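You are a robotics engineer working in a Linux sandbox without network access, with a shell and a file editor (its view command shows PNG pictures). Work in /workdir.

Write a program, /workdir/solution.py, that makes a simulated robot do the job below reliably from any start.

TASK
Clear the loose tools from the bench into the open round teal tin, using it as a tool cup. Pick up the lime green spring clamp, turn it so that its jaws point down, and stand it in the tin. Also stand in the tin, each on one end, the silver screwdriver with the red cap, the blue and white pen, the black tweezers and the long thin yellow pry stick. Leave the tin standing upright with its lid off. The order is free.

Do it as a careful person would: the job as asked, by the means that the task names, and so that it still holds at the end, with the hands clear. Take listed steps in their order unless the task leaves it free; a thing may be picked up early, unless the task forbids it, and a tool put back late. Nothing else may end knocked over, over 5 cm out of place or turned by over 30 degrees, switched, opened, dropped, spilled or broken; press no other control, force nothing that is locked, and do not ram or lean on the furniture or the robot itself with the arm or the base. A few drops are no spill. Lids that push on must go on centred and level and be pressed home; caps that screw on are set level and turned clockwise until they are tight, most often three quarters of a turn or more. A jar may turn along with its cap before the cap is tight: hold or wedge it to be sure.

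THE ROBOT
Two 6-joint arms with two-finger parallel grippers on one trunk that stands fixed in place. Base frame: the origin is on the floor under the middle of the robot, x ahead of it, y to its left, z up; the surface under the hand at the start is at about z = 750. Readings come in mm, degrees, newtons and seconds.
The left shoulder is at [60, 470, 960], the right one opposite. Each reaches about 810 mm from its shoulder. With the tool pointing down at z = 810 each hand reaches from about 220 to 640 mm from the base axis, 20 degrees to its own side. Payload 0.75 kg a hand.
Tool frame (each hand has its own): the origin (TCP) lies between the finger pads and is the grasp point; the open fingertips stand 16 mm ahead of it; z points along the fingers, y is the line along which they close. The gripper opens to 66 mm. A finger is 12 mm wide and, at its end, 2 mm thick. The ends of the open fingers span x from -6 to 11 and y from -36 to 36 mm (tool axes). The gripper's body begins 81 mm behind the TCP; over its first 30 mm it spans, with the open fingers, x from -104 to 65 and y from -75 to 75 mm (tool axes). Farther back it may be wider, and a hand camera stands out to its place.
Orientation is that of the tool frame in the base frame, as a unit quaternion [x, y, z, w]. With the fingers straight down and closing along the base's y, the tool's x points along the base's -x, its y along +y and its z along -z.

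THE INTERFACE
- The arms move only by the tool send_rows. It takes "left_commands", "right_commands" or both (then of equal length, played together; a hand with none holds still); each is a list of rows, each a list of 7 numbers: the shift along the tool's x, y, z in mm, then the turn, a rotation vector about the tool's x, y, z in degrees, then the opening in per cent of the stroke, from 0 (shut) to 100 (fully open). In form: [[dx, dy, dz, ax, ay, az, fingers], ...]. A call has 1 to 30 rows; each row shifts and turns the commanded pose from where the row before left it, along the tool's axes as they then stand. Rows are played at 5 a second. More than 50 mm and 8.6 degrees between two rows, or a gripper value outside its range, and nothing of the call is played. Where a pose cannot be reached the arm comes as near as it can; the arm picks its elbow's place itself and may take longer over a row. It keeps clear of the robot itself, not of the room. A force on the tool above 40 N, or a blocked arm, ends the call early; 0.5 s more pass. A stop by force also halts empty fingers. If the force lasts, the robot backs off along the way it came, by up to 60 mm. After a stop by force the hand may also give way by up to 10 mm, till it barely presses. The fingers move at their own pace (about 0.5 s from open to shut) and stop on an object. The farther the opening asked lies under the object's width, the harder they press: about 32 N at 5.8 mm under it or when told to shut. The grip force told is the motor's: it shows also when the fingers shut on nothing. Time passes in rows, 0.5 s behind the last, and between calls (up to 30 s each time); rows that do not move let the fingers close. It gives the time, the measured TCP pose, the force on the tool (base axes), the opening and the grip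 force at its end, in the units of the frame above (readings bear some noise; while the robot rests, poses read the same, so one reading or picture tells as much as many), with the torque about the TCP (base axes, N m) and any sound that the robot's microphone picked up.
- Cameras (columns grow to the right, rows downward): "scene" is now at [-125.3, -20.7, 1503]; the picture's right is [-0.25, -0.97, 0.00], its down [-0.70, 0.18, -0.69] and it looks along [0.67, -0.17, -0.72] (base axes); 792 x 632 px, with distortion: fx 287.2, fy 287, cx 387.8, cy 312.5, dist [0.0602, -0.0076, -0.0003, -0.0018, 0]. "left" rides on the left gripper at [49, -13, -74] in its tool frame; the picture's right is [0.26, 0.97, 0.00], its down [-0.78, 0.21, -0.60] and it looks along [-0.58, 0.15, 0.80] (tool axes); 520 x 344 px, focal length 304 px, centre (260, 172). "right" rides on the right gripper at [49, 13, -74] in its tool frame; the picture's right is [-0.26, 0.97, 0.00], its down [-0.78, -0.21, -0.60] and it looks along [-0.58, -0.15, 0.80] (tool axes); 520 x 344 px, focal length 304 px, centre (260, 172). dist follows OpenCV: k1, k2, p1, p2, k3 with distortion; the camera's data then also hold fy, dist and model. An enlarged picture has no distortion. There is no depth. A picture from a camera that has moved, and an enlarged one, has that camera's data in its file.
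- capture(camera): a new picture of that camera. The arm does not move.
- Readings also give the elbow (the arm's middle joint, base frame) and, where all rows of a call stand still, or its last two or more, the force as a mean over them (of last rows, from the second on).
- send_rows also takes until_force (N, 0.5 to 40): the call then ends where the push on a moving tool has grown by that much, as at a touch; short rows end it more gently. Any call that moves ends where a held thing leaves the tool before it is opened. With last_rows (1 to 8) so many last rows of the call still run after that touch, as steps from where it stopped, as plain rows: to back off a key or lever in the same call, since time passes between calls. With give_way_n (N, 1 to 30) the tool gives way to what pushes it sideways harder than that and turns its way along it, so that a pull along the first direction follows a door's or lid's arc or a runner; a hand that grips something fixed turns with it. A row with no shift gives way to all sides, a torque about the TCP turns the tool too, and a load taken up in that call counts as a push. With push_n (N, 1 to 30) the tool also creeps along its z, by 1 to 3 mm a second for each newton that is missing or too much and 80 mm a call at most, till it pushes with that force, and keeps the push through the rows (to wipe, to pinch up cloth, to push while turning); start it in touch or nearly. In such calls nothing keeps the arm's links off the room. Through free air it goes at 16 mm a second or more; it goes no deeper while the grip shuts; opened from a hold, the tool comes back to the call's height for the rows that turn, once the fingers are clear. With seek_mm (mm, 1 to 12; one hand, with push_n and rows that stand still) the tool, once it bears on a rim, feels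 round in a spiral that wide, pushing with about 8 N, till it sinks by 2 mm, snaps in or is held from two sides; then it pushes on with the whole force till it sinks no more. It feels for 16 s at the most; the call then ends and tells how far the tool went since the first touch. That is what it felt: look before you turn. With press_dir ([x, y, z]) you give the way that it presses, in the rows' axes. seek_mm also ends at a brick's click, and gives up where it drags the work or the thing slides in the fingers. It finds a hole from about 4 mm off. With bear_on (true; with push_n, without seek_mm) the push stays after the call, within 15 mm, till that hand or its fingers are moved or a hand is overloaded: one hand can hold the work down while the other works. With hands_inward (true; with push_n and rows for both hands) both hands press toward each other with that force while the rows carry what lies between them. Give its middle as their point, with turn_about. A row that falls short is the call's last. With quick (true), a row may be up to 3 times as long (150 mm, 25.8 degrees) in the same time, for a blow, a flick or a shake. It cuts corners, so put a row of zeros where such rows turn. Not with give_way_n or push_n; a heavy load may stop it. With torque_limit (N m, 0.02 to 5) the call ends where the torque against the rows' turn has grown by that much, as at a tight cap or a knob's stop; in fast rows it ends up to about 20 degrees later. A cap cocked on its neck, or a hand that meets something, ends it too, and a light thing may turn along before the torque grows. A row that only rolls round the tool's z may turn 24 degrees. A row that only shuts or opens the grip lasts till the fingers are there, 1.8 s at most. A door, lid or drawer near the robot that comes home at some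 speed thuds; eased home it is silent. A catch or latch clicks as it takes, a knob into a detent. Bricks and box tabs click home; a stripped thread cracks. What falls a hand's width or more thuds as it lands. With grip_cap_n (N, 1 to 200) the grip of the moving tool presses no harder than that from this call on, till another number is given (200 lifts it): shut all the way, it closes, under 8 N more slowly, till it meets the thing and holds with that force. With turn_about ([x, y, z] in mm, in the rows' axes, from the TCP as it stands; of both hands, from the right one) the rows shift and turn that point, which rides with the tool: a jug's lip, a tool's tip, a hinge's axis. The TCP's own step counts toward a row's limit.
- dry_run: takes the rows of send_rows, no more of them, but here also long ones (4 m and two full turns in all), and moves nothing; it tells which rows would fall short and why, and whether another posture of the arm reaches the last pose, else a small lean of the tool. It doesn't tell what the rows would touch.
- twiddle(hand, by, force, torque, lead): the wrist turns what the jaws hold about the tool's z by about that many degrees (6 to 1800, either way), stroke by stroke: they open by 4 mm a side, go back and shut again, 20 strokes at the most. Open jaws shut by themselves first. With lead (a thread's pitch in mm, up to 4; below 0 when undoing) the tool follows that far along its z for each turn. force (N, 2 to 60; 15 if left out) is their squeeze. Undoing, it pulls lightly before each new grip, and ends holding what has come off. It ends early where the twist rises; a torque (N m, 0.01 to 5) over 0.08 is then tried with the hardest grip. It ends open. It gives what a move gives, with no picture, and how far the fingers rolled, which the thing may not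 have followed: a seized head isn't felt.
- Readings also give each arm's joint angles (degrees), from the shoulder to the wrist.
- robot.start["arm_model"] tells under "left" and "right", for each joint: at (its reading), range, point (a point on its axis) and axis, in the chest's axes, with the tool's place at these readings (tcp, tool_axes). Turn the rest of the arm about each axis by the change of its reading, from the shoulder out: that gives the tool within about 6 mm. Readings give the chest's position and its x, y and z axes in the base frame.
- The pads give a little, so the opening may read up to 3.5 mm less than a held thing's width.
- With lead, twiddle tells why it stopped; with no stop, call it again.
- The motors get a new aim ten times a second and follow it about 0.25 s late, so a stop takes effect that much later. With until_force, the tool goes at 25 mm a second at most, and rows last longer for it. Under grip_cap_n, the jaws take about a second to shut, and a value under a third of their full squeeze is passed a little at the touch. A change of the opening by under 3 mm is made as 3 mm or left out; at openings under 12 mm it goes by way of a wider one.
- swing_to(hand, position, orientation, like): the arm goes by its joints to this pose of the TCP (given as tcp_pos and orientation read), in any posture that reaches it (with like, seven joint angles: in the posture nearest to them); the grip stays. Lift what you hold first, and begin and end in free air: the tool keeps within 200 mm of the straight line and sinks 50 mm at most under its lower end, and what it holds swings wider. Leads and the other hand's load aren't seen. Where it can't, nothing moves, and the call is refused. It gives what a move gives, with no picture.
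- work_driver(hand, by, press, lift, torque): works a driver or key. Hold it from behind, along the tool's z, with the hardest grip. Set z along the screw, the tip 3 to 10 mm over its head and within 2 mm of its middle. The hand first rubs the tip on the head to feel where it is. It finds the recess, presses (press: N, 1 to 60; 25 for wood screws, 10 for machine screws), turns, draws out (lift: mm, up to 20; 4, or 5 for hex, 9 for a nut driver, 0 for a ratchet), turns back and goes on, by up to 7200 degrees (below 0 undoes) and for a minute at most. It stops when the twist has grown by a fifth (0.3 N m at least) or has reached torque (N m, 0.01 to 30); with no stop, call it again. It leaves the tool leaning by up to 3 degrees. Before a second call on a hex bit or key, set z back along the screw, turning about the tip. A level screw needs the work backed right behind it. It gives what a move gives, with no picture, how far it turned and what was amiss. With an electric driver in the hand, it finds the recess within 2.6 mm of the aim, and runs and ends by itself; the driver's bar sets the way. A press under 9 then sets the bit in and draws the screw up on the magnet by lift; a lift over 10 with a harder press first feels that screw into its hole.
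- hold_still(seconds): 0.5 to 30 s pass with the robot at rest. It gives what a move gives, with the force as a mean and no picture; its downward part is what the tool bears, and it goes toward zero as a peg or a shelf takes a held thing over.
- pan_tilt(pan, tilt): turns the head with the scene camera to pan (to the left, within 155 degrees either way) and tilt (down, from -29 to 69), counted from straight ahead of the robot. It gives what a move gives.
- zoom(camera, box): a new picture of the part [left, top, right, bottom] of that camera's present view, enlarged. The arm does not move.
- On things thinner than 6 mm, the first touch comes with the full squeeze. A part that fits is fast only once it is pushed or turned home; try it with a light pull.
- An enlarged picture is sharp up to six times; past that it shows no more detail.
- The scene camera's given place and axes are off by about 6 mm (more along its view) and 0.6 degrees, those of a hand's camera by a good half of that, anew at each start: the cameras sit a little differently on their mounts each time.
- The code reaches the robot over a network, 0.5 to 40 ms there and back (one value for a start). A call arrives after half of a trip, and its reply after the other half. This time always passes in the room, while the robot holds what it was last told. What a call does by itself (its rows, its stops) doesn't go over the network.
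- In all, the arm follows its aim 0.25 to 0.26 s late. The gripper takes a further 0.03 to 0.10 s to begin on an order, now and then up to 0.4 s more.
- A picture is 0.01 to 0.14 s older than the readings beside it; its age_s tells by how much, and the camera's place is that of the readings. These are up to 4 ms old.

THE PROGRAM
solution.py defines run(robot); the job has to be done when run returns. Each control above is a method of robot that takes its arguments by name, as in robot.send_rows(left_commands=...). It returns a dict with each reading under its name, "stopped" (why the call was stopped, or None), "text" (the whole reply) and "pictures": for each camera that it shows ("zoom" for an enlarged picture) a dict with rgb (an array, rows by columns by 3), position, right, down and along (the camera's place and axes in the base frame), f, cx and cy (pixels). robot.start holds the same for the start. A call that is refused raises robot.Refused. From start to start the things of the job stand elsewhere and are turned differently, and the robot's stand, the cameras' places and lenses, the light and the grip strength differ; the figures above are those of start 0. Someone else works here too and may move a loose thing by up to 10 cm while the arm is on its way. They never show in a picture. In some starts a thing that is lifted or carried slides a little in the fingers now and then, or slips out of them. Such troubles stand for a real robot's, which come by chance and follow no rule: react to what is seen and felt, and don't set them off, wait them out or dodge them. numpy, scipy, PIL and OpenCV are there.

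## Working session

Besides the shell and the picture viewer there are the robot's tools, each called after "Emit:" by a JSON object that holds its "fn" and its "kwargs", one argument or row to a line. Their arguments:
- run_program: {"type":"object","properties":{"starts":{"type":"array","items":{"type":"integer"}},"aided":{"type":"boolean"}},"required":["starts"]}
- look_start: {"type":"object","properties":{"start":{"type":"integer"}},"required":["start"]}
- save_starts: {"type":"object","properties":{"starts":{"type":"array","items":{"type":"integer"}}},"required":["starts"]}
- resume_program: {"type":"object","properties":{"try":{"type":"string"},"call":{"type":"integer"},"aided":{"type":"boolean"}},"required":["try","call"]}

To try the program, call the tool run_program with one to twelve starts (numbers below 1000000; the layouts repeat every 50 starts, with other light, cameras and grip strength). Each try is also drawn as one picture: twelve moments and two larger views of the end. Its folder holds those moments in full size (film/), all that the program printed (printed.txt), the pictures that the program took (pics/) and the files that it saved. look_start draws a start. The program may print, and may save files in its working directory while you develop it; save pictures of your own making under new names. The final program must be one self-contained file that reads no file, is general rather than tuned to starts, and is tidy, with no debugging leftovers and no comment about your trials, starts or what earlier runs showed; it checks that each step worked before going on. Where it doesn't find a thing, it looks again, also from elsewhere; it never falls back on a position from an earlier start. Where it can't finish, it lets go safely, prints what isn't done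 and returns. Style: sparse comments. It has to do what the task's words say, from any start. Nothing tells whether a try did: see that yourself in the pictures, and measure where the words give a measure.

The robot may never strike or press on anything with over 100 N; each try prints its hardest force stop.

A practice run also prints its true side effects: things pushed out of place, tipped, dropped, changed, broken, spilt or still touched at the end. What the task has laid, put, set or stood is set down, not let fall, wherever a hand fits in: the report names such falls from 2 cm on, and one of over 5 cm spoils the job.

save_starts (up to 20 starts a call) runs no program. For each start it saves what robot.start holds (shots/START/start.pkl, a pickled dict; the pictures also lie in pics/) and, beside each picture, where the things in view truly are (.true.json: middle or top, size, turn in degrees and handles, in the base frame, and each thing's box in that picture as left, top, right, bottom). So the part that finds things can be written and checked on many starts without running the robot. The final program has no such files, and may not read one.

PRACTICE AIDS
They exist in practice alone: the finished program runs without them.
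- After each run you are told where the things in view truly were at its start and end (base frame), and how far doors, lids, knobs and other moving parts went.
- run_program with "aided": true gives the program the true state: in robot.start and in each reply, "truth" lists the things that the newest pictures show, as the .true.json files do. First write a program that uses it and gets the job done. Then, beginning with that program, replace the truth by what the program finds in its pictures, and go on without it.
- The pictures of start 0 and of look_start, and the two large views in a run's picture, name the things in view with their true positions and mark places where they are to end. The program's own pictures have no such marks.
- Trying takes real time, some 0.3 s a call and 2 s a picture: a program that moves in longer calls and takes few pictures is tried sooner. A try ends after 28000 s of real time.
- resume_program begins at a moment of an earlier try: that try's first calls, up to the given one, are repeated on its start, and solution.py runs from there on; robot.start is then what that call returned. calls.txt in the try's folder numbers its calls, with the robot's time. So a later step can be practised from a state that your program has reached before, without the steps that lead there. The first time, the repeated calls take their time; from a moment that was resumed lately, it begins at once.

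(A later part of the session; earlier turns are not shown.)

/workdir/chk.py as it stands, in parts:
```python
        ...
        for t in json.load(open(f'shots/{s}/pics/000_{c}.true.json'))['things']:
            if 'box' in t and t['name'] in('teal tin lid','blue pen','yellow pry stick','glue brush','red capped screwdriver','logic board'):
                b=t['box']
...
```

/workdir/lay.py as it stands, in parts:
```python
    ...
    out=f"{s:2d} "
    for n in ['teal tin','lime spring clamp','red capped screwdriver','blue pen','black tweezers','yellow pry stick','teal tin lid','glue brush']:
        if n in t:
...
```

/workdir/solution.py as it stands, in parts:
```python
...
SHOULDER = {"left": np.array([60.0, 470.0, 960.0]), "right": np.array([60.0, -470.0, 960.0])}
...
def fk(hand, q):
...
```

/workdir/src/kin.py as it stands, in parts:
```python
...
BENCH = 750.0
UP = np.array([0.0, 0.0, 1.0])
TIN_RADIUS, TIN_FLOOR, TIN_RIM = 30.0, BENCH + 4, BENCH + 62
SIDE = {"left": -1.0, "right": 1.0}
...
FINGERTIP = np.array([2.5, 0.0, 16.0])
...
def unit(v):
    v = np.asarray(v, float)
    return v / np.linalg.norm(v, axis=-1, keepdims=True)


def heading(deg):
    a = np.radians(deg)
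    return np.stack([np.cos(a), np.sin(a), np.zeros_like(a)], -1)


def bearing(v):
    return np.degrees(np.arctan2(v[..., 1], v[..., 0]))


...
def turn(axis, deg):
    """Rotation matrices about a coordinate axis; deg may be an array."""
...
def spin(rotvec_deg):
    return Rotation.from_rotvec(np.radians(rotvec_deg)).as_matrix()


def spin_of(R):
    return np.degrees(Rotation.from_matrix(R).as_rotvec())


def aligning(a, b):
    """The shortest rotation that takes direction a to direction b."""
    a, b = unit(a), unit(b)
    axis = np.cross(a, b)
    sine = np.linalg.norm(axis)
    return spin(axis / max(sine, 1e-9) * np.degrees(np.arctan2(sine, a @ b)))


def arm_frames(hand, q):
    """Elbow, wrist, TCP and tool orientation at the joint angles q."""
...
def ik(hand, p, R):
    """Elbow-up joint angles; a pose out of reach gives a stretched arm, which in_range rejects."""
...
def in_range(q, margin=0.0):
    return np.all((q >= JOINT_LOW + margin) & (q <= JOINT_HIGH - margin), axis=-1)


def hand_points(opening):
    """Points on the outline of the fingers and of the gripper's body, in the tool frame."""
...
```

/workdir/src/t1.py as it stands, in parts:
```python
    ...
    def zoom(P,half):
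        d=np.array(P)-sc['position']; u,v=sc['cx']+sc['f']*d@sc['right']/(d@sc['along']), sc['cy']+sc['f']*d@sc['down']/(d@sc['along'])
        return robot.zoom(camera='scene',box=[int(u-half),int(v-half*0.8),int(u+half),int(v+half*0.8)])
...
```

View /workdir/v/a.png

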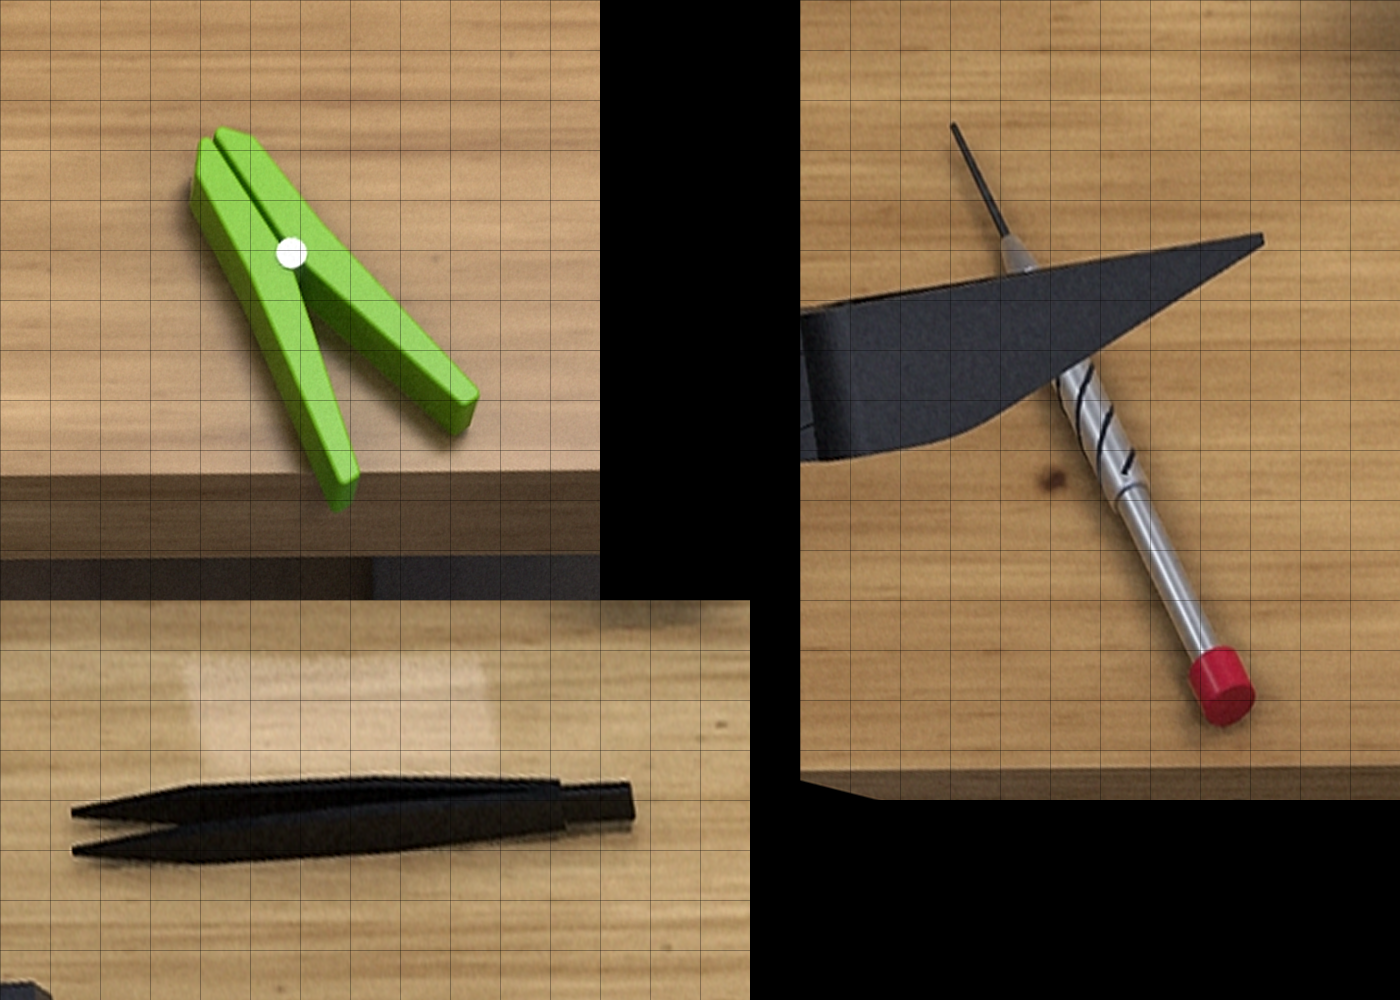

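```bash
cd /workdir; cat > src/plan.py <<'E'


# ---------------------------------------------------------------- planning

# The head of a tool is its jaws or its point. "grips" gives, for head down (1) and tail down (-1),
# how far above the lower end it is held.
TOOLS = {
    "clamp": dict(length=73, half_width=17, height=10, opening=54, grips={1: 60}, tilts=(24, 33)),
    "screwdriver": dict(length=128, half_width=5, height=9, opening=34, grips={1: 100, -1: 86}, tilts=(12, 33)),
    "pen": dict(length=136, half_width=5, height=10, opening=34, grips={1: 102, -1: 102}, tilts=(12, 33)),
    "tweezers": dict(length=112, half_width=5, height=8, opening=34, grips={1: 90, -1: 84}, tilts=(12, 33)),
    "stick": dict(length=124, half_width=3, height=5, opening=30, grips={1: 98, -1: 98}, tilts=(12, 33)),
}


class Lying:
    """A tool flat on the bench: its middle and the direction from its tail to its head."""

    def __init__(self, name, middle, axis):
        self.name, self.spec = name, TOOLS[name]
        self.middle = np.array([middle[0], middle[1], BENCH + self.spec["height"] / 2])
        self.axis = unit([axis[0], axis[1], 0.0])

    def gap(self, points):
        """Distance of points from the tool's outline, seen from above."""
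        d = (points - self.middle)[..., :2]
        along = np.clip(d @ self.axis[:2], -self.spec["length"] / 2, self.spec["length"] / 2)
        return np.linalg.norm(d - along[..., None] * self.axis[:2], axis=-1) - self.spec["half_width"]

    def points(self):
        return self.middle + np.linspace(-0.5, 0.5, 9)[:, None] * self.spec["length"] * self.axis


def pillar_gap(points, centre, radius, top):
    side = np.linalg.norm(points[..., :2] - centre[:2], axis=-1) - radius
    above = points[..., 2] - top
    return np.where((side > 0) & (above > 0), np.hypot(side, above), np.maximum(side, above))


class Bench:
    """What is known of the work area."""

    def __init__(self):
        self.tin = self.lid = None
        self.lying = {}
        self.standing = []
        self.front = self.back = self.left = self.right = None

    def fence(self):
        """Beyond the things of the job there is equipment, which the hands stay above."""
        spots = np.array([t.middle[:2] for t in self.lying.values()] + [p[:2] for p in (self.tin, self.lid) if p is not None])
        self.back = spots[:, 0].max() + 50
        self.left, self.right = spots[:, 1].max() + 110, min(spots[:, 1].min() - 110, -330)

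    def gap(self, points, crowded=None):
        """Distance of points from the tin, what stands in it, the equipment and the robot's stand."""
        x, y, z = np.moveaxis(points, -1, 0)
        gap = np.maximum(x - 200, z - 850)
        gap = np.minimum(gap, np.maximum(self.back - x, z - BENCH - 125))
        gap = np.minimum(gap, np.maximum.reduce([self.left - y, self.front - x, z - BENCH - 70]))
        gap = np.minimum(gap, np.maximum.reduce([y - self.right, self.front - x, z - BENCH - 70]))
        gap = np.minimum(gap, pillar_gap(points, self.tin, TIN_RADIUS + 2, TIN_RIM + 18 * bool(self.standing)))
        if crowded if crowded is not None else set(self.standing) - {"clamp"}:
            gap = np.minimum(gap, pillar_gap(points, self.tin + [18, 0, 0], 56, TIN_FLOOR + 132))
        return gap

    def flat_gap(self, points, but):
        """Distance, seen from above, from the lid and from the lying tools but one."""
        gaps = [t.gap(points) for name, t in self.lying.items() if name != but]
        if self.lid is not None:
            gaps.append(np.linalg.norm(points[..., :2] - self.lid[:2], axis=-1) - 33)
        return np.min(gaps, axis=0) if gaps else np.full(points.shape[:-1], np.inf)


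def placed(points, p, R):
    return p[..., None, :] + points @ np.swapaxes(R, -1, -2)


def hand_gap(bench, p, R, opening, crowded=None):
    fingers, body = (placed(points, p, R) for points in hand_points(opening))
    gap = np.minimum(bench.gap(fingers, crowded).min(-1), bench.gap(body, crowded).min(-1))
    return np.minimum(gap, body[..., 2].min(-1) - BENCH - 6)


class Grasp:
    """Tilt leans the fingers toward the end that will be the foot, roll leans them sideways,
    and skew is an angle to the tool that the closing fingers take up by turning it."""

    def __init__(self, hand, name, end, reach, tilt, roll, skew, opening, cost):
        self.hand, self.name, self.end, self.reach = hand, name, end, reach
        self.tilt, self.roll, self.skew, self.opening, self.cost = tilt, roll, skew, opening, cost

    def pose(self, tool):
        return grasp_pose(tool, self.end, self.reach, self.tilt, self.roll, self.skew, self.opening)

    def in_hand(self):
        """The held tool's foot and its direction toward the foot, in the tool frame."""
        a = np.radians(self.tilt)
        toward, up = np.array([np.cos(a), 0, np.sin(a)]), np.array([np.sin(a), 0, -np.cos(a)])
        lift = TOOLS[self.name]["height"] / 2 - tip_height(self.tilt, 0, 0)
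        return FINGERTIP + lift * up + self.reach * toward, toward


def tip_height(tilt, roll, opening):
    """Height of the middle between the fingertips when the lowest corner touches the bench."""
    return 6 * np.abs(np.sin(np.radians(tilt))) + (opening / 2 + 2) * np.abs(np.sin(np.radians(roll)))


def grasp_pose(tool, end, reach, tilt, roll, skew, opening):
    end, reach = np.asarray(end, float)[..., None], np.asarray(reach, float)[..., None]
    toward = end * tool.axis
    spot = tool.middle + (tool.spec["length"] / 2 - reach) * toward
    spot[..., 2] = BENCH + tip_height(tilt, roll, opening)
    R = turn("z", bearing(toward) + skew) @ turn("x", 180 + np.asarray(roll)) @ turn("y", tilt)
    return spot - R @ FINGERTIP, R


def strain(q):
    """Cost of a posture near the ends of the arm's reach."""
    return np.maximum(0, 45 - q[..., 2]) * 0.15 + np.maximum(0, 28 - q[..., 4]) * 0.2


def best_grasps(bench, tool, hand, final, crowded=None, count=1):
    """Grasps in order of cost: final ones suit the tin, the others only serve to move the tool."""
    spec = tool.spec
    if final:
        holds, tilts = list(spec["grips"].items()), np.linspace(*spec["tilts"], 4)
        rolls, skews = (-12, -6, 0, 6, 12), (-24, -12, 0, 12, 24)
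    else:
        spots = (30,) if tool.name == "clamp" else spec["length"] * np.array([0.3, 0.5, 0.7])
        holds = [(end, s if end > 0 else spec["length"] - s) for end in (1, -1) for s in spots]
        tilts, rolls, skews = (-44, -36, -24, -12, 0, 12, 24, 33), (-18, -12, -6, 0, 6, 12, 18), (-42, -28, -14, 0, 14, 28, 42)
    grid = np.array([(e, r, t, a, s) for e, r in holds for t in tilts for a in rolls for s in skews], float)
    end, reach, tilt, roll, skew = grid.T
    base = spec["opening"] - (14 if tool.name == "clamp" and not final else 0)
    openings = np.minimum(base + 0.5 * np.abs(skew), 64)
    p, R = grasp_pose(tool, end, reach, tilt, roll, skew, openings)
    q, above = ik(hand, p, R), ik(hand, p + 50 * UP, R)
    ok = np.flatnonzero(in_range(q, 2) & in_range(above, 2))
    cost = 0.03 * np.abs(tilt - (tilts[1] if final else 0)) + 0.012 * roll**2 + 0.0025 * skew**2 + strain(q)
    if not final:
        cost += 0.02 * np.abs(reach - spec["length"] / 2)
    found = []
    for i in ok[np.argsort(cost[ok])]:
        if len(found) >= count and cost[i] > found[count - 1].cost:
            break
        gap = min(hand_gap(bench, p[i] + h * UP, R[i], openings[i], crowded) for h in (0, 25, 50))
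        tips = placed(hand_points(openings[i])[0], p[i], R[i])
        room = bench.flat_gap(tips[tips[:, 2] < BENCH + 14], tool.name).min()
        if gap > 8 and room > 3:
            total = cost[i] + 0.2 * max(0, 24 - gap) + 0.3 * max(0, 12 - room)
            found.append(Grasp(hand, tool.name, *grid[i], openings[i], total))
            found.sort(key=lambda g: g.cost)
    return found[:count]


def upright(hand, tilt, azimuth, lean):
    """Orientation that points the held tool down, its top leaning by the vector lean (degrees)."""
    return spin(np.cross(UP, lean)) @ turn("z", SIDE[hand] * azimuth) @ turn("y", 90 + tilt)


def best_azimuth(bench, grasp):
    """The side from which the hand comes at the tin, or None where it does not reach."""
    foot, _ = grasp.in_hand()
    best = (np.inf, None)
    for azimuth in (45, 52, 60, 68, 76):
        R = upright(grasp.hand, grasp.tilt, azimuth, np.array([10.0, 0, 0]))
        spots = bench.tin * [1, 1, 0] + np.array([[-15, 0, TIN_FLOOR], [10, 0, TIN_FLOOR], [-15, 0, TIN_RIM + 45]])
        q = ik(grasp.hand, spots - R @ foot, R)
        cost = strain(q).max() + 0.04 * abs(azimuth - 60)
        if in_range(q, 4).all() and cost < best[0]:
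            best = (cost, azimuth)
    return best


def best_final(bench, tool, crowded=None):
    options = []
    for hand in SIDE:
        for grasp in best_grasps(bench, tool, hand, True, crowded, count=3):
            cost, grasp.azimuth = best_azimuth(bench, grasp)
            grasp.cost += cost
            if grasp.azimuth is not None:
                options.append(grasp)
    return min(options, key=lambda g: g.cost, default=None)
E
cat > tplan.py <<'E'
import json,os,time
exec(open('src/kin.py').read()+open('src/plan.py').read())
def from_truth(things):
    t={x['name']:x for x in things if 'centre' in x}
    out={}
    for n,k in [('screwdriver','red capped screwdriver'),('pen','blue pen'),('tweezers','black tweezers'),('stick','yellow pry stick'),('clamp','lime spring clamp')]:
        if k not in t: continue
        a=heading(t[k]['yaw']); c=np.array(t[k]['centre']); l=np.cross(UP,a)
        if n=='screwdriver': c=c+4*a; a=-a
        if n=='clamp': c=c-8*l; a=-a
        if n=='tweezers': c=c-1.5*l
        out[n]=Lying(n,c,a)
    return out,t
def bench_of(s):
    th=sum([json.load(open(f'shots/{s}/pics/000_{c}.true.json'))['things'] for c in ('scene','left','right')],[])
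    b=Bench(); b.lying,t=from_truth(th)
    b.tin=np.array(t['teal tin']['centre'] if 'teal tin' in t else [430,80,781.]); b.lid=np.array(t['teal tin lid']['centre']); b.front=b.lid[0]-200; b.fence()
    return b
if __name__=='__main__':
  for s in range(20):
    b=bench_of(s); t0=time.time(); out=f'{s:2d} '
    for n,t in b.lying.items():
        g=best_final(b,t,crowded=n!='clamp')
        f=lambda g:f"{g.hand[0]}{g.end:+.0f} t{g.tilt:.0f} r{g.roll:.0f} s{g.skew:.0f} c{g.cost:.1f}"
        if g and g.cost<4: out+=f"{n[:3]}:[{f(g)}] "
        else:
            r=sorted(sum([best_grasps(b,t,h,False,False) for h in SIDE],[]),key=lambda g:g.cost)
            out+=f"{n[:3]}:{'%.1f'%g.cost if g else ''}RELAY[{f(r[0]) if r else 'NONE'}] "
    print(out,round(time.time()-t0,1))
E
python3 tplan.py
```

```text
 0 scr:[l+1 t19 r0 s0 c0.3] pen:[r+1 t12 r0 s0 c0.3] twe:6.0RELAY[l-1 t33 r6 s28 c6.0] sti:[l-1 t19 r0 s0 c0.3] cla:4.5RELAY[r-1 t0 r0 s0 c0.1]  0.2
 1 scr:[l+1 t19 r0 s0 c0.1] pen:[r+1 t12 r0 s-12 c1.2] twe:[l+1 t19 r0 s0 c0.1] sti:[l-1 t12 r0 s0 c0.9] cla:[r+1 t24 r6 s-12 c2.7]  0.1
 2 scr:[l-1 t19 r0 s0 c0.0] pen:[r+1 t12 r0 s0 c0.5] twe:[l-1 t19 r0 s0 c0.0] sti:5.2RELAY[l-1 t-44 r-12 s14 c5.7] cla:RELAY[r-1 t24 r0 s-14 c2.0]  0.5
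 3 scr:[l-1 t19 r0 s-12 c0.4] pen:[l-1 t26 r-6 s-24 c2.2] twe:[l-1 t19 r0 s0 c0.0] sti:[l+1 t19 r0 s0 c0.0] cla:RELAY[r+1 t0 r0 s0 c0.1]  0.0
 4 scr:[l-1 t19 r0 s0 c0.0] pen:[r-1 t19 r6 s0 c2.2] twe:[l-1 t19 r0 s12 c0.4] sti:[l+1 t19 r0 s0 c0.0] cla:RELAY[r-1 t0 r0 s0 c0.1]  0.1
 5 scr:[l-1 t12 r0 s0 c0.2] pen:[r+1 t26 r0 s0 c0.7] twe:[l+1 t19 r-6 s0 c0.4] sti:[l-1 t12 r0 s0 c1.1] cla:6.5RELAY[r-1 t12 r0 s0 c0.5]  0.1
 6 scr:[l+1 t12 r0 s0 c0.2] pen:[r+1 t12 r6 s12 c1.3] twe:[l+1 t12 r0 s12 c0.6] sti:[l-1 t12 r0 s0 c0.2] cla:4.2RELAY[r+1 t0 r0 s0 c0.1]  0.2
 7 scr:[l+1 t12 r0 s0 c0.2] pen:[l+1 t26 r0 s-12 c0.6] twe:[l+1 t19 r0 s0 c0.0] sti:[l+1 t19 r0 s0 c0.2] cla:RELAY[r+1 t0 r0 s0 c0.1]  0.1
 8 scr:[l-1 t19 r0 s0 c0.0] pen:RELAY[r-1 t33 r6 s14 c1.9] twe:[l-1 t19 r0 s-12 c0.4] sti:[l-1 t19 r0 s0 c0.0] cla:RELAY[r-1 t24 r0 s0 c0.8]  0.0
 9 scr:[l-1 t19 r0 s0 c0.0] pen:RELAY[r+1 t-12 r0 s0 c0.4] twe:RELAY[l-1 t24 r6 s0 c1.2] sti:[l+1 t19 r0 s0 c0.0] cla:RELAY[r+1 t24 r0 s0 c0.8]  0.1
10 scr:[l-1 t33 r6 s12 c2.2] pen:[r+1 t19 r0 s0 c0.6] twe:[l+1 t19 r0 s0 c0.1] sti:[l+1 t12 r0 s0 c2.7] cla:8.2RELAY[r-1 t-12 r-12 s0 c4.6]  0.2
11 scr:[l-1 t12 r0 s-12 c0.6] pen:[l+1 t19 r0 s12 c0.5] twe:[l-1 t19 r0 s0 c0.0] sti:[l+1 t19 r0 s0 c0.0] cla:RELAY[r-1 t0 r0 s0 c0.1]  0.0
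12 scr:[l-1 t12 r-6 s-12 c1.2] pen:[r+1 t12 r0 s24 c3.2] twe:4.2RELAY[l+1 t12 r0 s0 c0.4] sti:[l+1 t12 r6 s24 c2.2] cla:RELAY[r-1 t12 r6 s0 c1.6]  0.3
13 scr:[l-1 t12 r0 s0 c0.2] pen:[l-1 t12 r0 s-12 c0.6] twe:RELAY[l-1 t0 r-6 s0 c0.4] sti:[l-1 t19 r0 s0 c0.1] cla:RELAY[r-1 t24 r0 s0 c0.8]  0.1
14 scr:[l+1 t19 r0 s0 c0.0] pen:RELAY[r+1 t0 r0 s0 c0.0] twe:[l+1 t19 r-6 s12 c1.3] sti:[l+1 t12 r6 s0 c1.0] cla:RELAY[r+1 t24 r-18 s-28 c8.6]  0.1
15 scr:[l+1 t19 r0 s0 c0.0] pen:[r-1 t19 r0 s0 c0.3] twe:[l+1 t19 r0 s0 c0.0] sti:[l+1 t19 r0 s0 c0.0] cla:RELAY[r+1 t-24 r-12 s28 c4.5]  0.1
16 scr:[l+1 t19 r0 s0 c0.0] pen:[r-1 t19 r0 s0 c0.6] twe:[l+1 t19 r0 s0 c0.0] sti:[l+1 t19 r0 s0 c0.0] cla:RELAY[r+1 t33 r0 s-14 c1.6]  0.1
17 scr:[r-1 t33 r0 s0 c3.1] pen:[r-1 t12 r0 s0 c0.5] twe:[l-1 t12 r0 s12 c0.6] sti:[l-1 t19 r-6 s0 c2.4] cla:RELAY[r-1 t0 r0 s0 c0.1]  0.2
18 scr:[l-1 t12 r-6 s-12 c2.9] pen:4.6RELAY[r+1 t0 r0 s0 c0.0] twe:[l-1 t19 r0 s0 c0.0] sti:[l+1 t19 r0 s0 c0.0] cla:[r+1 t24 r0 s0 c1.7]  0.2
19 scr:[r+1 t26 r0 s0 c0.7] pen:[r+1 t12 r6 s12 c1.3] twe:[l-1 t12 r6 s-24 c3.4] sti:[l-1 t12 r0 s-12 c0.7] cla:RELAY[r+1 t-24 r0 s0 c0.9]  0.2
```

```bash
cd /workdir; cat >> src/plan.py <<'E'


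def best_relay(bench, tool, crowded=None):
    """A grasp, and a free place to lay the tool from which it can be taken to the tin."""
    spec = tool.spec
    xs, ys = np.arange(bench.front + 30, bench.back - 60, 20.0), np.arange(bench.right + 40, bench.left - 60, 25.0)
    grid = np.stack(np.meshgrid(xs, ys, np.arange(0, 360, 15.0), indexing="ij"), -1).reshape(-1, 3)
    middles = np.c_[grid[:, :2], np.full(len(grid), tool.middle[2])]
    axes = heading(grid[:, 2])
    points = middles[:, None] + np.linspace(-0.5, 0.5, 7)[:, None] * spec["length"] * axes[:, None]
    room = np.minimum(bench.flat_gap(points, tool.name), np.linalg.norm((points - bench.tin)[..., :2], axis=-1) - TIN_RADIUS - 15)
    room = np.minimum(room, np.minimum(points[..., 0] - bench.front - 5, bench.back - 30 - points[..., 0]))
    room = room.min(-1) - spec["half_width"]
    free = room > 10
    spots = Lying(tool.name, tool.middle, tool.axis)
    spots.middle, spots.axis = middles[free], axes[free]
    layout = 0.05 * np.maximum(0, 40 - room[free]) + 0.003 * np.linalg.norm(spots.middle - tool.middle, axis=1)

    def cost_of(hand, end, reach, tilt, opening):
        p, R = grasp_pose(spots, end, reach, tilt, 0, 0, opening)
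        q = ik(hand, p, R)
        cost = np.where(in_range(q, 5) & in_range(ik(hand, p + 50 * UP, R), 3), strain(q), np.inf)
        ok = np.isfinite(cost)
        gap = np.minimum(hand_gap(bench, p[ok], R[ok], opening, crowded), hand_gap(bench, p[ok] + 45 * UP, R[ok], opening, crowded))
        cost[ok] += np.where(gap > 12, 0.15 * np.maximum(0, 30 - gap), np.inf)
        return cost

    onward = np.full(len(layout), np.inf)
    for hand in SIDE:
        for end, reach in spec["grips"].items():
            for tilt in np.linspace(*spec["tilts"], 3)[:2]:
                at_tin = best_azimuth(bench, Grasp(hand, tool.name, end, reach, tilt, 0, 0, 0, 0))[0]
                if np.isfinite(at_tin):
                    onward = np.minimum(onward, at_tin + cost_of(hand, end, reach, tilt, spec["opening"]))
    # Where the tin is out of reach from every place, a place nearer to it is a step forward.
    onward = np.minimum(onward, 15 + 0.05 * np.linalg.norm(spots.middle - (bench.tin - [110, 0, 0]), axis=1))
    best = (np.inf, None, None)
    for hand in SIDE:
        for grasp in best_grasps(bench, tool, hand, False, crowded, count=6):
            total = grasp.cost + layout + onward + cost_of(hand, grasp.end, grasp.reach, grasp.tilt, spec["opening"])
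            if len(total) and total.min() < best[0]:
                i = total.argmin()
                best = (total[i], grasp, Lying(tool.name, spots.middle[i], spots.axis[i]))
    return best


def path_gap(bench, hand, path, opening, load):
    elbow, wrist, p, R = arm_frames(hand, path)
    forearm = elbow[:, None] + np.linspace(0.3, 1, 6)[:, None] * (wrist - elbow)[:, None]
    tips = placed(hand_points(opening)[0], p, R)
    gap = np.minimum(hand_gap(bench, p, R, opening), bench.gap(forearm).min(-1) - 35)
    gap = np.minimum(gap, tips[..., 2].min(-1) - BENCH - 8)
    if load is not None:
        held = placed(load, p, R)
        gap = np.minimum(gap, np.minimum(bench.gap(held), held[..., 2] - BENCH - 12).min(-1))
    return gap


def joint_path(hand, stops):
    """Joint angles through the given stops, in steps that fit a row."""
    path = []
    for a, b in zip(stops, stops[1:]):
        p, R = fk(hand, a + np.linspace(0, 1, 41)[:, None] * (b - a))
        turns = np.linalg.norm(spin_of(np.swapaxes(R[:-1], 1, 2) @ R[1:]), axis=1)
        size = np.maximum(np.linalg.norm(np.diff(p, axis=0), axis=1) / 30, turns / 6.5).max()
        n = int(np.ceil(max(40 * size, np.abs(b - a).max() / 7, 1)))
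        path += list(a + np.linspace(0, 1, n + 1)[1:, None] * (b - a))
    return np.array(path)


def raised(hand, q, rise):
    """The posture q with the hand higher, and drawn in as far as that needs."""
    p, R = fk(hand, q)
    inward = unit((SHOULDER[hand] - p) * [1, 1, 0])
    for back in (0, 20, 50, 90):
        higher = ik(hand, p + rise * UP + back * inward, R)
        if in_range(higher) and np.abs(higher - q).max() < 80:
            return higher
    return q - [0, rise / 9, 0, 0, 0, 0]


def route(bench, hand, start, goal, opening, load=None):
    """The lowest way from start to goal that keeps clear; failing that, the clearest."""
    ends = path_gap(bench, hand, np.array([start, goal]), opening, load)
    enough = min(22, ends.min() - 2)
    best = (-np.inf, None)
    rises = (0, 40, 80, 130, 190)
    for first, last in sorted(((a, b) for a in rises for b in rises), key=lambda r: max(r) + 0.3 * min(r)):
        stops = [start] + [raised(hand, q, rise) for q, rise in ((start, first), (goal, last)) if rise] + [goal]
        path = joint_path(hand, stops)
        gap = path_gap(bench, hand, path, opening, load)
        # Away from its ends a way must be well clear, however tight the ends are.
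        p = fk(hand, path)[0]
        away = np.minimum(np.linalg.norm(p - p[0], axis=1), np.linalg.norm(p - p[-1], axis=1))
        spare = (gap - np.minimum(22, enough + 0.2 * away)).min()
        if spare >= 0:
            return path
        if spare > best[0]:
            best = (spare, path)
    return best[1]
E
cat > src/arm.py <<'E'


# ---------------------------------------------------------------- arms

class Arm:
    """Moves one arm, leading each joint by as much as friction makes it lag."""

    def __init__(self, robot, hand):
        self.robot, self.hand = robot, hand
        self.read(robot.start)
        self.command = (self.p, self.R)
        self.sense = np.zeros(6)
        self.opening = 66.0

    def read(self, reply):
        self.p = np.array(reply[self.hand + "_tcp_pos"], float)
        self.R = Rotation.from_quat(reply[self.hand + "_orientation"]).as_matrix()
        self.q = ik(self.hand, self.p, self.R)
        self.force = np.array(reply[self.hand + "_force"], float)
        self.width = reply[self.hand + "_grip_width"]

    def lead(self, q, sense):
        reach = np.linalg.norm((arm_frames(self.hand, q)[1] - SHOULDER[self.hand])[:2])
        return sense * np.array([0.15, 0.72 if sense[1] > 0 else 0.1 + 0.0034 * reach, 0.35, 0.2, 0.3, 0.2])

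    def send(self, poses, opening=None, **options):
        """Plays commanded poses; returns whether they all ran."""
        if opening is not None:
            self.opening = opening
        rows, ends = [], []
        p0, R0 = self.command
        for p, R in poses:
            twist = spin_of(R0.T @ R)
            n = int(max(np.linalg.norm(p - p0) / 48, np.linalg.norm(twist) / 8.4)) + 1
            for i in range(n):
                shift = (R0 @ spin(twist * i / n)).T @ (p - p0) / n
                rows.append([*map(float, shift), *map(float, twist / n), float(np.clip(self.opening / 0.66, 0, 100))])
                ends.append((p0 + (p - p0) * (i + 1) / n, R0 @ spin(twist * (i + 1) / n)))
            p0, R0 = p, R
        for i in range(0, len(rows), 30):
            reply = self.robot.send_rows(**{self.hand + "_commands": rows[i:i + 30]}, **options)
            self.read(reply)
            self.command = ends[min(i + 30, len(rows)) - 1]
            if reply["stopped"]:
                log("STOP", self.hand, reply["stopped"])
                self.command, self.sense = (self.p, self.R), np.zeros(6)
                return False
        return True

    def follow(self, path, opening=None, fresh=False):
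        trim = np.clip(ik(self.hand, *self.command) - self.q - self.lead(self.q, self.sense), -0.6, 0.6) * (not fresh)
        poses, turning_point = [], self.q
        for q in path:
            moved = np.abs(q - turning_point) > 0.07
            self.sense = np.where(moved, np.sign(q - turning_point), self.sense)
            turning_point = np.where(moved, q, turning_point)
            poses.append(fk(self.hand, q + self.lead(q, self.sense) + trim * np.exp(-np.abs(q - self.q) / 12)))
        return self.send(poses, opening)

    def line(self, p, R=None, step=20.0, opening=None, fresh=False):
        R = self.R if R is None else R
        twist = spin_of(R @ self.R.T)
        n = int(max(np.linalg.norm(p - self.p) / step, np.linalg.norm(twist) / (0.25 * step))) + 1
        parts = np.linspace(0, 1, n + 1)[1:, None]
        path = ik(self.hand, self.p + parts * (p - self.p), spin(parts * twist) @ self.R)
        return self.follow(path, opening, fresh)

    def settle(self, p, R, within=1.5, tries=3):
        for _ in range(tries):
            if np.linalg.norm(p - self.p) > within:
                self.line(p, R, step=10)

    def nudge(self, shift):
        p, R = self.command
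        return self.send([(p + shift, R)])

    def grip(self, opening, rows=1, **options):
        return self.send([self.command] * rows, opening, **options)

    def touch_down(self, lowest):
        """Lowers the hand in short steps until the bench holds it back; returns whether it did."""
        lags, forces = [], []
        while self.p[2] > lowest and len(lags) < 24:
            lags.append(self.p[2] - self.command[0][2])
            forces.append(self.force[2])
            if not self.nudge(-2.0 * UP):
                return True
            log("   down", self.p, round(self.p[2] - self.command[0][2], 1), self.force)
            behind = self.p[2] - self.command[0][2] - np.median(lags[-5:])
            if len(lags) > 1 and behind > 1.4 and behind + self.force[2] - np.median(forces[-5:]) > 5:
                return True
        return False

    def ease(self, share=0.6):
        """Takes the weight off the fingertips without lifting them."""
        self.sense = np.sign(ik(self.hand, self.p + UP, self.R) - self.q)
        self.send([fk(self.hand, self.q + share * self.lead(self.q, self.sense))] * 2)
E
cat > src/cam.py <<'E'


# ---------------------------------------------------------------- cameras

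class View:
    """A picture and its camera."""

    def __init__(self, picture):
        self.rgb = picture.get("rgb")
        self.position = np.array(picture["position"], float)
        axes = np.array([picture[k] for k in ("right", "down", "along")], float).T
        self.axes = Rotation.from_matrix(axes).as_matrix()
        self.f = np.array([picture["f"], picture.get("fy", picture["f"])], float)
        self.centre = np.array([picture["cx"], picture["cy"]], float)
        self.dist = picture.get("dist")

    def project(self, points):
        d = (points - self.position) @ self.axes
        xy = d[..., :2] / np.maximum(d[..., 2:], 1.0)
        if self.dist is not None:
            r2 = (xy**2).sum(-1, keepdims=True)
            xy = xy * (1 + self.dist[0] * r2 + self.dist[1] * r2**2)
        return self.centre + self.f * xy

    def ray(self, pixels):
        xy = (np.asarray(pixels, float) - self.centre) / self.f
        return unit(np.concatenate([xy, np.ones_like(xy[..., :1])], -1) @ self.axes.T)

    def on_level(self, pixels, z):
        d = self.ray(pixels)
        return self.position + d * (z - self.position[2]) / d[..., 2:]

    def sample(self, points, image=None):
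        """Colours at a grid of points; black outside the picture."""
        uv = (self.project(points) - 0.5).astype(np.float32)
        return cv2.remap(self.rgb if image is None else image, uv[..., 0], uv[..., 1], cv2.INTER_LINEAR)


def zoom_on(robot, camera, whole, points):
    """An enlarged picture that covers the points; whole is that camera's present, plain view."""
    height, width = whole.rgb.shape[:2]
    uv = whole.project(np.asarray(points, float))
    low, high = uv.min(0), uv.max(0)
    scale = np.clip(max((high - low) / [width, height]), 1 / 7, 1)
    size = scale * np.array([width, height])
    corner = np.clip((low + high - size) / 2, 0, [width, height] - size)
    reply = robot.zoom(camera=camera, box=[int(v) for v in (*corner, *(corner + size))])
    TRUTH[:] = reply.get("truth", [])
    return View(reply["pictures"]["zoom"])


def box_corners(centre, half):
    return centre + np.array([(x, y, z) for x in (-1, 1) for y in (-1, 1) for z in (-1, 1)]) * half


def hand_camera(hand):
    """Place and axes of a hand's camera in its tool frame."""
    s = SIDE[hand]
    axes = np.array([[-0.26 * s, 0.97, 0.0], [-0.78, -0.21 * s, -0.60], [-0.58, -0.15 * s, 0.80]]).T
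    return np.array([49.0, 13 * s, -74.0]), Rotation.from_matrix(axes).as_matrix()


def watch_posture(bench, hand):
    """A posture in which the free hand's camera sees the tin from the side, between its open fingers."""
    offset, _ = hand_camera(hand)
    sight = unit(FINGERTIP + [-6, 0, 0] - offset)
    target = np.append(bench.tin[:2], TIN_RIM + 25)
    best = (np.inf, None)
    for azimuth in (45, 55, 65, 75):
        for dip in (20, 28):
            for distance in (260, 290, 330, 380):
                look = turn("z", SIDE[hand] * azimuth) @ turn("y", dip) @ [1, 0, 0]
                R = turn("z", SIDE[hand] * azimuth) @ turn("y", 90 + dip + 30)
                R = aligning(R @ sight, look) @ R
                p = target - distance * look - R @ offset
                q = ik(hand, p, R)
                cost = strain(q) + 0.05 * abs(azimuth - 70) + 0.02 * distance + 0.05 * abs(dip - 28)
                if cost < best[0] and in_range(q, 3) and hand_gap(bench, p, R, 66, True) > 25:
                    best = (cost, q)
    return best[1]
E
cat > src/proto.py <<'E'


TRUTH = []
NAMES = dict(screwdriver='red capped screwdriver', pen='blue pen', tweezers='black tweezers', stick='yellow pry stick', clamp='lime spring clamp')
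def log(*a):
    print(*[np.round(x, 1) if isinstance(x, (np.ndarray, float, np.floating)) else x for x in a])
def true_things():
    return {x['name']: x for x in TRUTH if 'centre' in x}
def true_lying():
    t, out = true_things(), {}
    for n, k in NAMES.items():
        if k in t and t[k]['foot_top_z'][1] < 770:
            a = heading(t[k]['yaw']); c = np.array(t[k]['centre']); l = np.cross(UP, a)
            if n == 'screwdriver': c = c + 4 * a; a = -a
            if n == 'clamp': c = c - 8 * l; a = -a
            if n == 'tweezers': c = c - 1.5 * l
            out[n] = Lying(n, c, a)
    return out
def show(*names):
    t = true_things()
    for n in names:
        x = t.get(NAMES.get(n, n))
        if x: log('    TRUE', n, {k: v for k, v in x.items() if k in ('centre', 'yaw', 'tilt', 'foot_top_z', 'now')})

PARK = np.array([-4.0, -28.0, 128.0, 0.0, 70.0, 0.0])
SLOTS = [((-12, 0), (10, 0)), ((-10, 11), (10, 3)), ((-10, -11), (10, -3)), ((-14, 0), (10, 0))]

class Job:
    def __init__(self, robot):
        self.robot, self.bench = robot, Bench()
        self.arms = {h: Arm(robot, h) for h in SIDE}
        self.scene = View(robot.start['pictures']['scene'])

    def travel(self, arm, q, load=None, opening=None):
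        width = max(arm.width, arm.opening if opening is None else opening)
        return arm.follow(route(self.bench, arm.hand, arm.q, q, width, load), opening)

    def park(self, arm):
        if np.abs(arm.q - PARK).max() > 5:
            self.travel(arm, PARK, opening=66)

    def survey(self):
        b = self.bench
        zoom_on(self.robot, 'scene', self.scene, box_corners(np.array([480, 60, 760.]), [180, 420, 10]))
        t = true_things(); b.lying = true_lying()
        b.tin = np.array(t['teal tin']['centre']); b.lid = np.array(t['teal tin lid']['centre'])
        if b.front is None:
            b.front = b.lid[0] - 200; b.fence()
        show('teal tin', *b.standing)

    def pick(self, grasp, tool):
        arm = self.arms[grasp.hand]
        log('PICK', tool.name, vars(grasp))
        p, R = grasp.pose(tool)
        self.travel(arm, ik(arm.hand, p + 50 * UP, R), opening=66)
        arm.settle(p + 50 * UP, R, 3, 1)
        self.robot.capture(camera=arm.hand)
        arm.line(p + 12 * UP, R, step=10, opening=grasp.opening)
        log('  near', arm.p - p)
        self.robot.capture(camera=arm.hand)
        ok = arm.touch_down(p[2] - 14)
        log('  touched', ok, arm.p - p)
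        arm.ease()
        log('  eased', arm.p - p, arm.force)
        arm.grip(0, 4)
        log('  shut', arm.p - p, arm.force, arm.width)
        self.robot.capture(camera=arm.hand)
        arm.line(arm.p + 50 * UP, step=10, fresh=True)
        log('  lifted', arm.p - p, arm.width)
        return arm

    def load(self, grasp):
        foot, toward = grasp.in_hand()
        return foot - np.linspace(0, 1, 7)[:, None] * TOOLS[grasp.name]['length'] * toward

    def relay(self, grasp, tool, spot):
        arm = self.pick(grasp, tool)
        p, R = grasp_pose(spot, grasp.end, grasp.reach, grasp.tilt, 0, 0, 10)
        log('RELAY to', spot.middle, bearing(spot.axis))
        self.travel(arm, ik(arm.hand, p + 45 * UP, R), self.load(grasp))
        arm.line(p + 12 * UP, R, step=10)
        arm.touch_down(p[2] - 14)
        arm.ease()
        arm.grip(arm.width + 22, 3)
        arm.line(arm.p + 50 * UP, step=12, fresh=True)
        self.park(arm)

    def stand(self, grasp, tool):
        b = self.bench
        arm = self.pick(grasp, tool)
        other = self.arms['left' if arm.hand == 'right' else 'right']
        foot, toward = grasp.in_hand()
        if tool.name == 'clamp':
            away = heading(SIDE[arm.hand] * grasp.azimuth)
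            spot, lean, gap = 6 * away, 6 * away, 8
        else:
            spot, lean = (np.append(v, 0.) for v in SLOTS[len(b.standing) - 1]); gap = 4
        R = upright(arm.hand, grasp.tilt, grasp.azimuth, lean)
        above = np.append(b.tin[:2], TIN_RIM + 30) + spot
        self.travel(arm, ik(arm.hand, above - R @ foot, R), self.load(grasp))
        arm.settle(above - R @ foot, R)
        self.travel(other, watch_posture(b, other.hand), opening=66)
        side = View(self.robot.capture(camera=other.hand)['pictures'][other.hand])
        region = box_corners(np.append(b.tin[:2], 850), [50, 50, 105])
        zoom_on(self.robot, 'scene', self.scene, region)
        t = true_things()[NAMES[tool.name]]
        L = tool.spec['length']
        believed = arm.p + arm.R @ (foot - toward * (L / 2 + (4 * grasp.end if tool.name == 'screwdriver' else 0) * -1))
        seen = np.array(t['centre'])
        if tool.name == 'clamp': seen = (seen + true_things()['clamp arm']['centre']) / 2 if 'clamp arm' in true_things() else seen
        err = seen - believed
        log('  held error', err, 'foot z error', t['foot_top_z'][0] - (arm.p + arm.R @ foot)[2], 'width', arm.width)
        show(tool.name, 'clamp arm')
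        arm.settle(above - R @ foot - err * [1.5, 1.5, 1], R)
        goal = np.append(b.tin[:2], TIN_FLOOR + gap) + spot - R @ foot - err * [1.5, 1.5, 1]
        for part in (0.4, 0.5, 1):
            arm.line(arm.p + part * (goal - arm.p), R, step=6)
            log('  in', arm.p - goal, arm.force, arm.width)
        zoom_on(self.robot, 'scene', self.scene, region); show(tool.name, 'teal tin')
        self.robot.capture(camera=other.hand)
        arm.grip(48 if tool.name == 'clamp' else arm.width + 12, 4)
        arm.line(arm.p - 45 * arm.R[:, 2] + 15 * UP, step=8)
        arm.line(arm.p - 30 * arm.R[:, 2] + 20 * UP, step=20)
        b.standing.append(tool.name); b.lying.pop(tool.name)
        self.robot.capture(camera=other.hand)
        self.park(arm); self.park(other)

    def run(self):
        b = self.bench
        for arm in self.arms.values():
            arm.follow(joint_path(arm.hand, [arm.q, PARK]))
        for _ in range(10):
            self.survey()
            todo = [n for n in b.lying if n not in b.standing]
            if not todo: break
            name = 'clamp' if 'clamp' in todo else todo[0]
            tool = b.lying[name]
            g = best_final(b, tool)
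            if g and g.cost < 4: self.stand(g, tool)
            else:
                cost, r, spot = best_relay(b, tool)
                if g and g.cost < cost + 2: self.stand(g, tool)
                else: self.relay(r, tool, spot)
        zoom_on(self.robot, 'scene', self.scene, box_corners(np.append(b.tin[:2], 820), [70, 70, 80]))

def run(robot):
    Job(robot).run()
E
cat src/{kin,plan,arm,cam,proto}.py > solution.py; cat > tplan2.py <<'E'
exec(open('tplan.py').read().split("if __name__")[0]+open('src/cam.py').read())
for s in range(20):
    b=bench_of(s); t0=time.time()
    c,g,sp=best_relay(b,b.lying['clamp'])
    f=best_final(b,sp)
    print(s,round(c,1),g.hand,g.tilt,sp.middle,bearing(sp.axis).round(),f.hand,round(f.cost,1),f.azimuth,[None if watch_posture(b,h) is None else watch_posture(b,h).round().tolist() for h in SIDE],round(time.time()-t0,1))
print(fk('left',np.array([-4.0, -28.0, 128.0, 0.0, 70.0, 0.0]))[0])
E
python3 tplan2.py
```

```text
0 0.6 right 0.0 [ 420. -132.  755.] 90.0 right 0.3 68 [[33.0, 23.0, 92.0, 31.0, 46.0, -55.0], [31.0, 20.0, 95.0, 32.0, 46.0, -59.0]] 0.3
1 0.8 right 0.0 [ 440. -115.  755.] 75.0 right 0.7 76 [[26.0, 4.0, 120.0, 38.0, 42.0, -70.0], [47.0, 21.0, 94.0, 25.0, 39.0, -39.0]] 0.1
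2 2.7 right -24.0 [ 460. -165.  755.] -75.0 right 0.3 68 [[26.0, 20.0, 96.0, 34.0, 48.0, -64.0], [36.0, 28.0, 82.0, 28.0, 48.0, -50.0]] 0.2
3 1.2 right 12.0 [420.  35. 755.] -105.0 left 0.0 60 [[15.0, 25.0, 88.0, 34.0, 56.0, -73.0], [38.0, 48.0, 47.0, 22.0, 61.0, -39.0]] 0.2
4 0.5 right 0.0 [460. -92. 755.] -45.0 left 0.0 60 [[23.0, 22.0, 92.0, 34.0, 51.0, -66.0], [36.0, 34.0, 73.0, 27.0, 51.0, -48.0]] 0.2
5 0.7 right 12.0 [460. -67. 755.] -75.0 left 0.0 60 [[21.0, 14.0, 105.0, 36.0, 48.0, -71.0], [41.0, 31.0, 78.0, 25.0, 47.0, -42.0]] 0.2
6 1.1 right 0.0 [ 370. -140.  755.] -75.0 left 0.4 68 [[36.0, 4.0, 119.0, 35.0, 37.0, -59.0], [44.0, 11.0, 109.0, 29.0, 35.0, -46.0]] 0.2
7 0.7 right 0.0 [ 420. -115.  755.] -75.0 left 0.0 60 [[7.0, 21.0, 95.0, 36.0, 58.0, -81.0], [43.0, 50.0, 50.0, 27.0, 48.0, -41.0]] 0.2
8 1.6 right 24.0 [470. -65. 755.] -75.0 left 0.0 60 [[22.0, 32.0, 75.0, 31.0, 57.0, -62.0], [31.0, 41.0, 60.0, 27.0, 58.0, -49.0]] 0.1
9 1.2 right 24.0 [490. -65. 755.] -30.0 left 0.0 60 [[20.0, 31.0, 77.0, 32.0, 57.0, -65.0], [33.0, 44.0, 53.0, 25.0, 60.0, -46.0]] 0.1
10 5.4 right -12.0 [440. -65. 755.] -30.0 left 0.3 68 [[28.0, 8.0, 114.0, 37.0, 42.0, -66.0], [43.0, 20.0, 95.0, 27.0, 40.0, -44.0]] 0.2
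11 1.0 right 0.0 [460. -90. 755.] -75.0 left 0.0 60 [[15.0, 15.0, 103.0, 37.0, 51.0, -76.0], [43.0, 39.0, 64.0, 22.0, 52.0, -37.0]] 0.2
12 2.2 right 12.0 [390. -65. 755.] -45.0 left 0.3 68 [[28.0, 2.0, 121.0, 38.0, 40.0, -68.0], [48.0, 19.0, 98.0, 25.0, 37.0, -39.0]] 0.2
13 1.8 right -24.0 [ 410. -165.  755.] -45.0 right 0.6 76 [[29.0, -0.0, 125.0, 38.0, 39.0, -68.0], [50.0, 17.0, 100.0, 24.0, 36.0, -37.0]] 0.2
14 9.1 right 24.0 [490. -65. 755.] -30.0 left 0.0 60 [[19.0, 19.0, 97.0, 35.0, 51.0, -71.0], [39.0, 36.0, 69.0, 24.0, 52.0, -43.0]] 0.1
15 5.4 right -44.0 [ 530. -165.  755.] -45.0 right 0.3 68 [[25.0, 19.0, 97.0, 34.0, 48.0, -65.0], [36.0, 28.0, 82.0, 28.0, 48.0, -49.0]] 0.2
16 2.1 right 33.0 [490. -44. 755.] -15.0 left 0.0 60 [[25.0, 30.0, 79.0, 31.0, 54.0, -60.0], [30.0, 36.0, 69.0, 28.0, 55.0, -52.0]] 0.1
17 0.8 right 0.0 [ 450. -215.  755.] -90.0 right 0.6 76 [[33.0, 5.0, 118.0, 36.0, 38.0, -62.0], [44.0, 15.0, 104.0, 28.0, 37.0, -45.0]] 0.1
18 0.2 right 0.0 [390. -65. 755.] -45.0 left 0.0 60 [[19.0, 8.0, 113.0, 38.0, 47.0, -75.0], [46.0, 30.0, 79.0, 23.0, 45.0, -37.0]] 0.2
19 1.8 right -24.0 [ 480. -190.  755.] -60.0 right 0.6 76 [[34.0, 11.0, 109.0, 34.0, 40.0, -59.0], [39.0, 15.0, 103.0, 31.0, 39.0, -51.0]] 0.1
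[ 301.71777962  486.90255372 1003.99554978]
```

Emit:
{"fn": "run_program", "kwargs": {
  "starts": [1],
  "aided": true
}}

```text
start 1: the program crashed; ended at 7 s after 3 calls; force stops 0; side effects: none; picture: runs/006_start1/film.png
truly, at the start (base frame, mm): lime spring clamp middle [441.0, -138.0, 755.0], turned -114.0 degrees; teal tin top [442.0, 89.0, 754.0], turned -42.0 degrees; red capped screwdriver middle [372.0, 162.0, 755.0], turned 94.0 degrees; blue pen middle [512.0, -139.0, 755.0], turned 79.0 degrees; black tweezers middle [470.0, 291.0, 754.0], turned -86.0 degrees; yellow pry stick middle [426.0, 308.0, 752.0], turned 110.0 degrees; clamp arm middle [426.0, -131.0, 755.0], turned to -0.0 degrees (shut 0.0, open 28.0); teal tin middle [442.0, 89.0, 781.0], turned -42.0 degrees; red capped screwdriver swivel middle [368.0, 227.0, 755.0], turned to -0.0 degrees (shut 0.0, open 360.0); black tweezers leg middle [466.0, 291.0, 754.0], turned to -0.0 degrees (shut 0.0, open 4.0); teal tin lid middle [550.0, 380.0, 755.0], turned -90.0 degrees; glue brush middle [620.0, -62.0, 754.0], turned -90.0 degrees; test button middle [645.0, 25.0, 773.0], slid to -0.0 (shut 0.0, open 2.0); heating plate switch middle [663.0, 310.0, 782.0], turned to -9.0 degrees (shut -9.0, open 9.0); heat dial middle [653.0, 164.0, 779.0], turned to 0.0 degrees (shut 0.0, open 180.0); logic board middle [635.0, -160.0, 751.0], turned -86.0 degrees
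truly, at the end (base frame, mm): lime spring clamp middle [441.0, -138.0, 755.0], turned -114.0 degrees; teal tin top [442.0, 89.0, 754.0], turned -42.0 degrees; red capped screwdriver middle [372.0, 162.0, 755.0], turned 94.0 degrees; blue pen middle [512.0, -139.0, 755.0], turned 79.0 degrees; black tweezers middle [470.0, 291.0, 754.0], turned -86.0 degrees; yellow pry stick middle [426.0, 308.0, 752.0], turned 110.0 degrees; squeezed glue tube middle [498.0, 644.0, 757.0], turned -90.0 degrees; black tweezers leg middle [466.0, 291.0, 754.0], turned to -0.0 degrees (shut 0.0, open 4.0); red capped screwdriver swivel middle [368.0, 227.0, 755.0], turned to -0.0 degrees (shut 0.0, open 360.0); teal tin lid middle [550.0, 380.0, 755.0], turned -90.0 degrees; blue test board middle [623.0, 544.0, 757.0], turned -45.0 degrees; curing button middle [670.0, -440.0, 813.0], slid to -0.0 (shut 0.0, open 2.0); right white box middle [592.0, 681.0, 778.0], turned -93.0 degrees; shielded earpiece speaker middle [647.0, 380.0, 754.0], turned -88.0 degrees; removed phone display middle [624.0, 719.0, 807.0], turned -128.0 degrees; glue pot lid middle [638.0, -303.0, 766.0], turned -90.0 degrees
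truly, parts that move: clamp arm turns from 0 (shut) to 28 (open) degrees: -0 at the start, -0 to -0 on the way, -0 at the end; red capped screwdriver swivel turns from 0 (shut) to 360 (open) degrees: -0 at the start, -0 to -0 on the way, -0 at the end; black tweezers leg turns from 0 (shut) to 4 (open) degrees: -0 at the start, -0 to -0 on the way, -0 at the end; test button slides from 0 (shut) to 2 (open) mm: -0 at the start, -0 to -0 on the way, -0 at the end; heating plate switch turns from -9 (shut) to 9 (open) degrees: -9 at the start, -9 to -9 on the way, -9 at the end; heat dial turns from 0 (shut) to 180 (open) degrees: 0 at the start, 0 to 0 on the way, 0 at the end; curing button slides from 0 (shut) to 2 (open) mm: -0 at the start, -0 to -0 on the way, -0 at the end
Traceback (most recent call last):
  File "solution.py", line 722, in run
    Job(robot).run()
    ~~~~~~~~~~~~~~^^
  File "solution.py", line 708, in run
    self.survey()
    ~~~~~~~~~~~^^
  File "solution.py", line 621, in survey
    b.tin = np.array(t['teal tin']['centre']); b.lid = np.array(t['teal tin lid']['centre'])
                     ~^^^^^^^^^^^^
KeyError: 'teal tin'
```

```bash
cd /workdir; python3 - <<'E'
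s=open('src/cam.py').read()
s=s.replace('''    TRUTH[:] = reply.get("truth", [])\n''','''    debug_truth(robot, reply)\n''')
open('src/cam.py','w').write(s)
s=open('src/proto.py').read()
s=s.replace("def true_things():","""def debug_truth(robot, reply):
    print('   zoom truth', [x['name'] for x in reply.get('truth', [])][:3])
    TRUTH[:] = robot.capture(camera='scene').get('truth', [])
def true_things():""")
open('src/proto.py','w').write(s)
E
cat src/{kin,plan,arm,cam,proto}.py > solution.py
```

```text
(no output)
```

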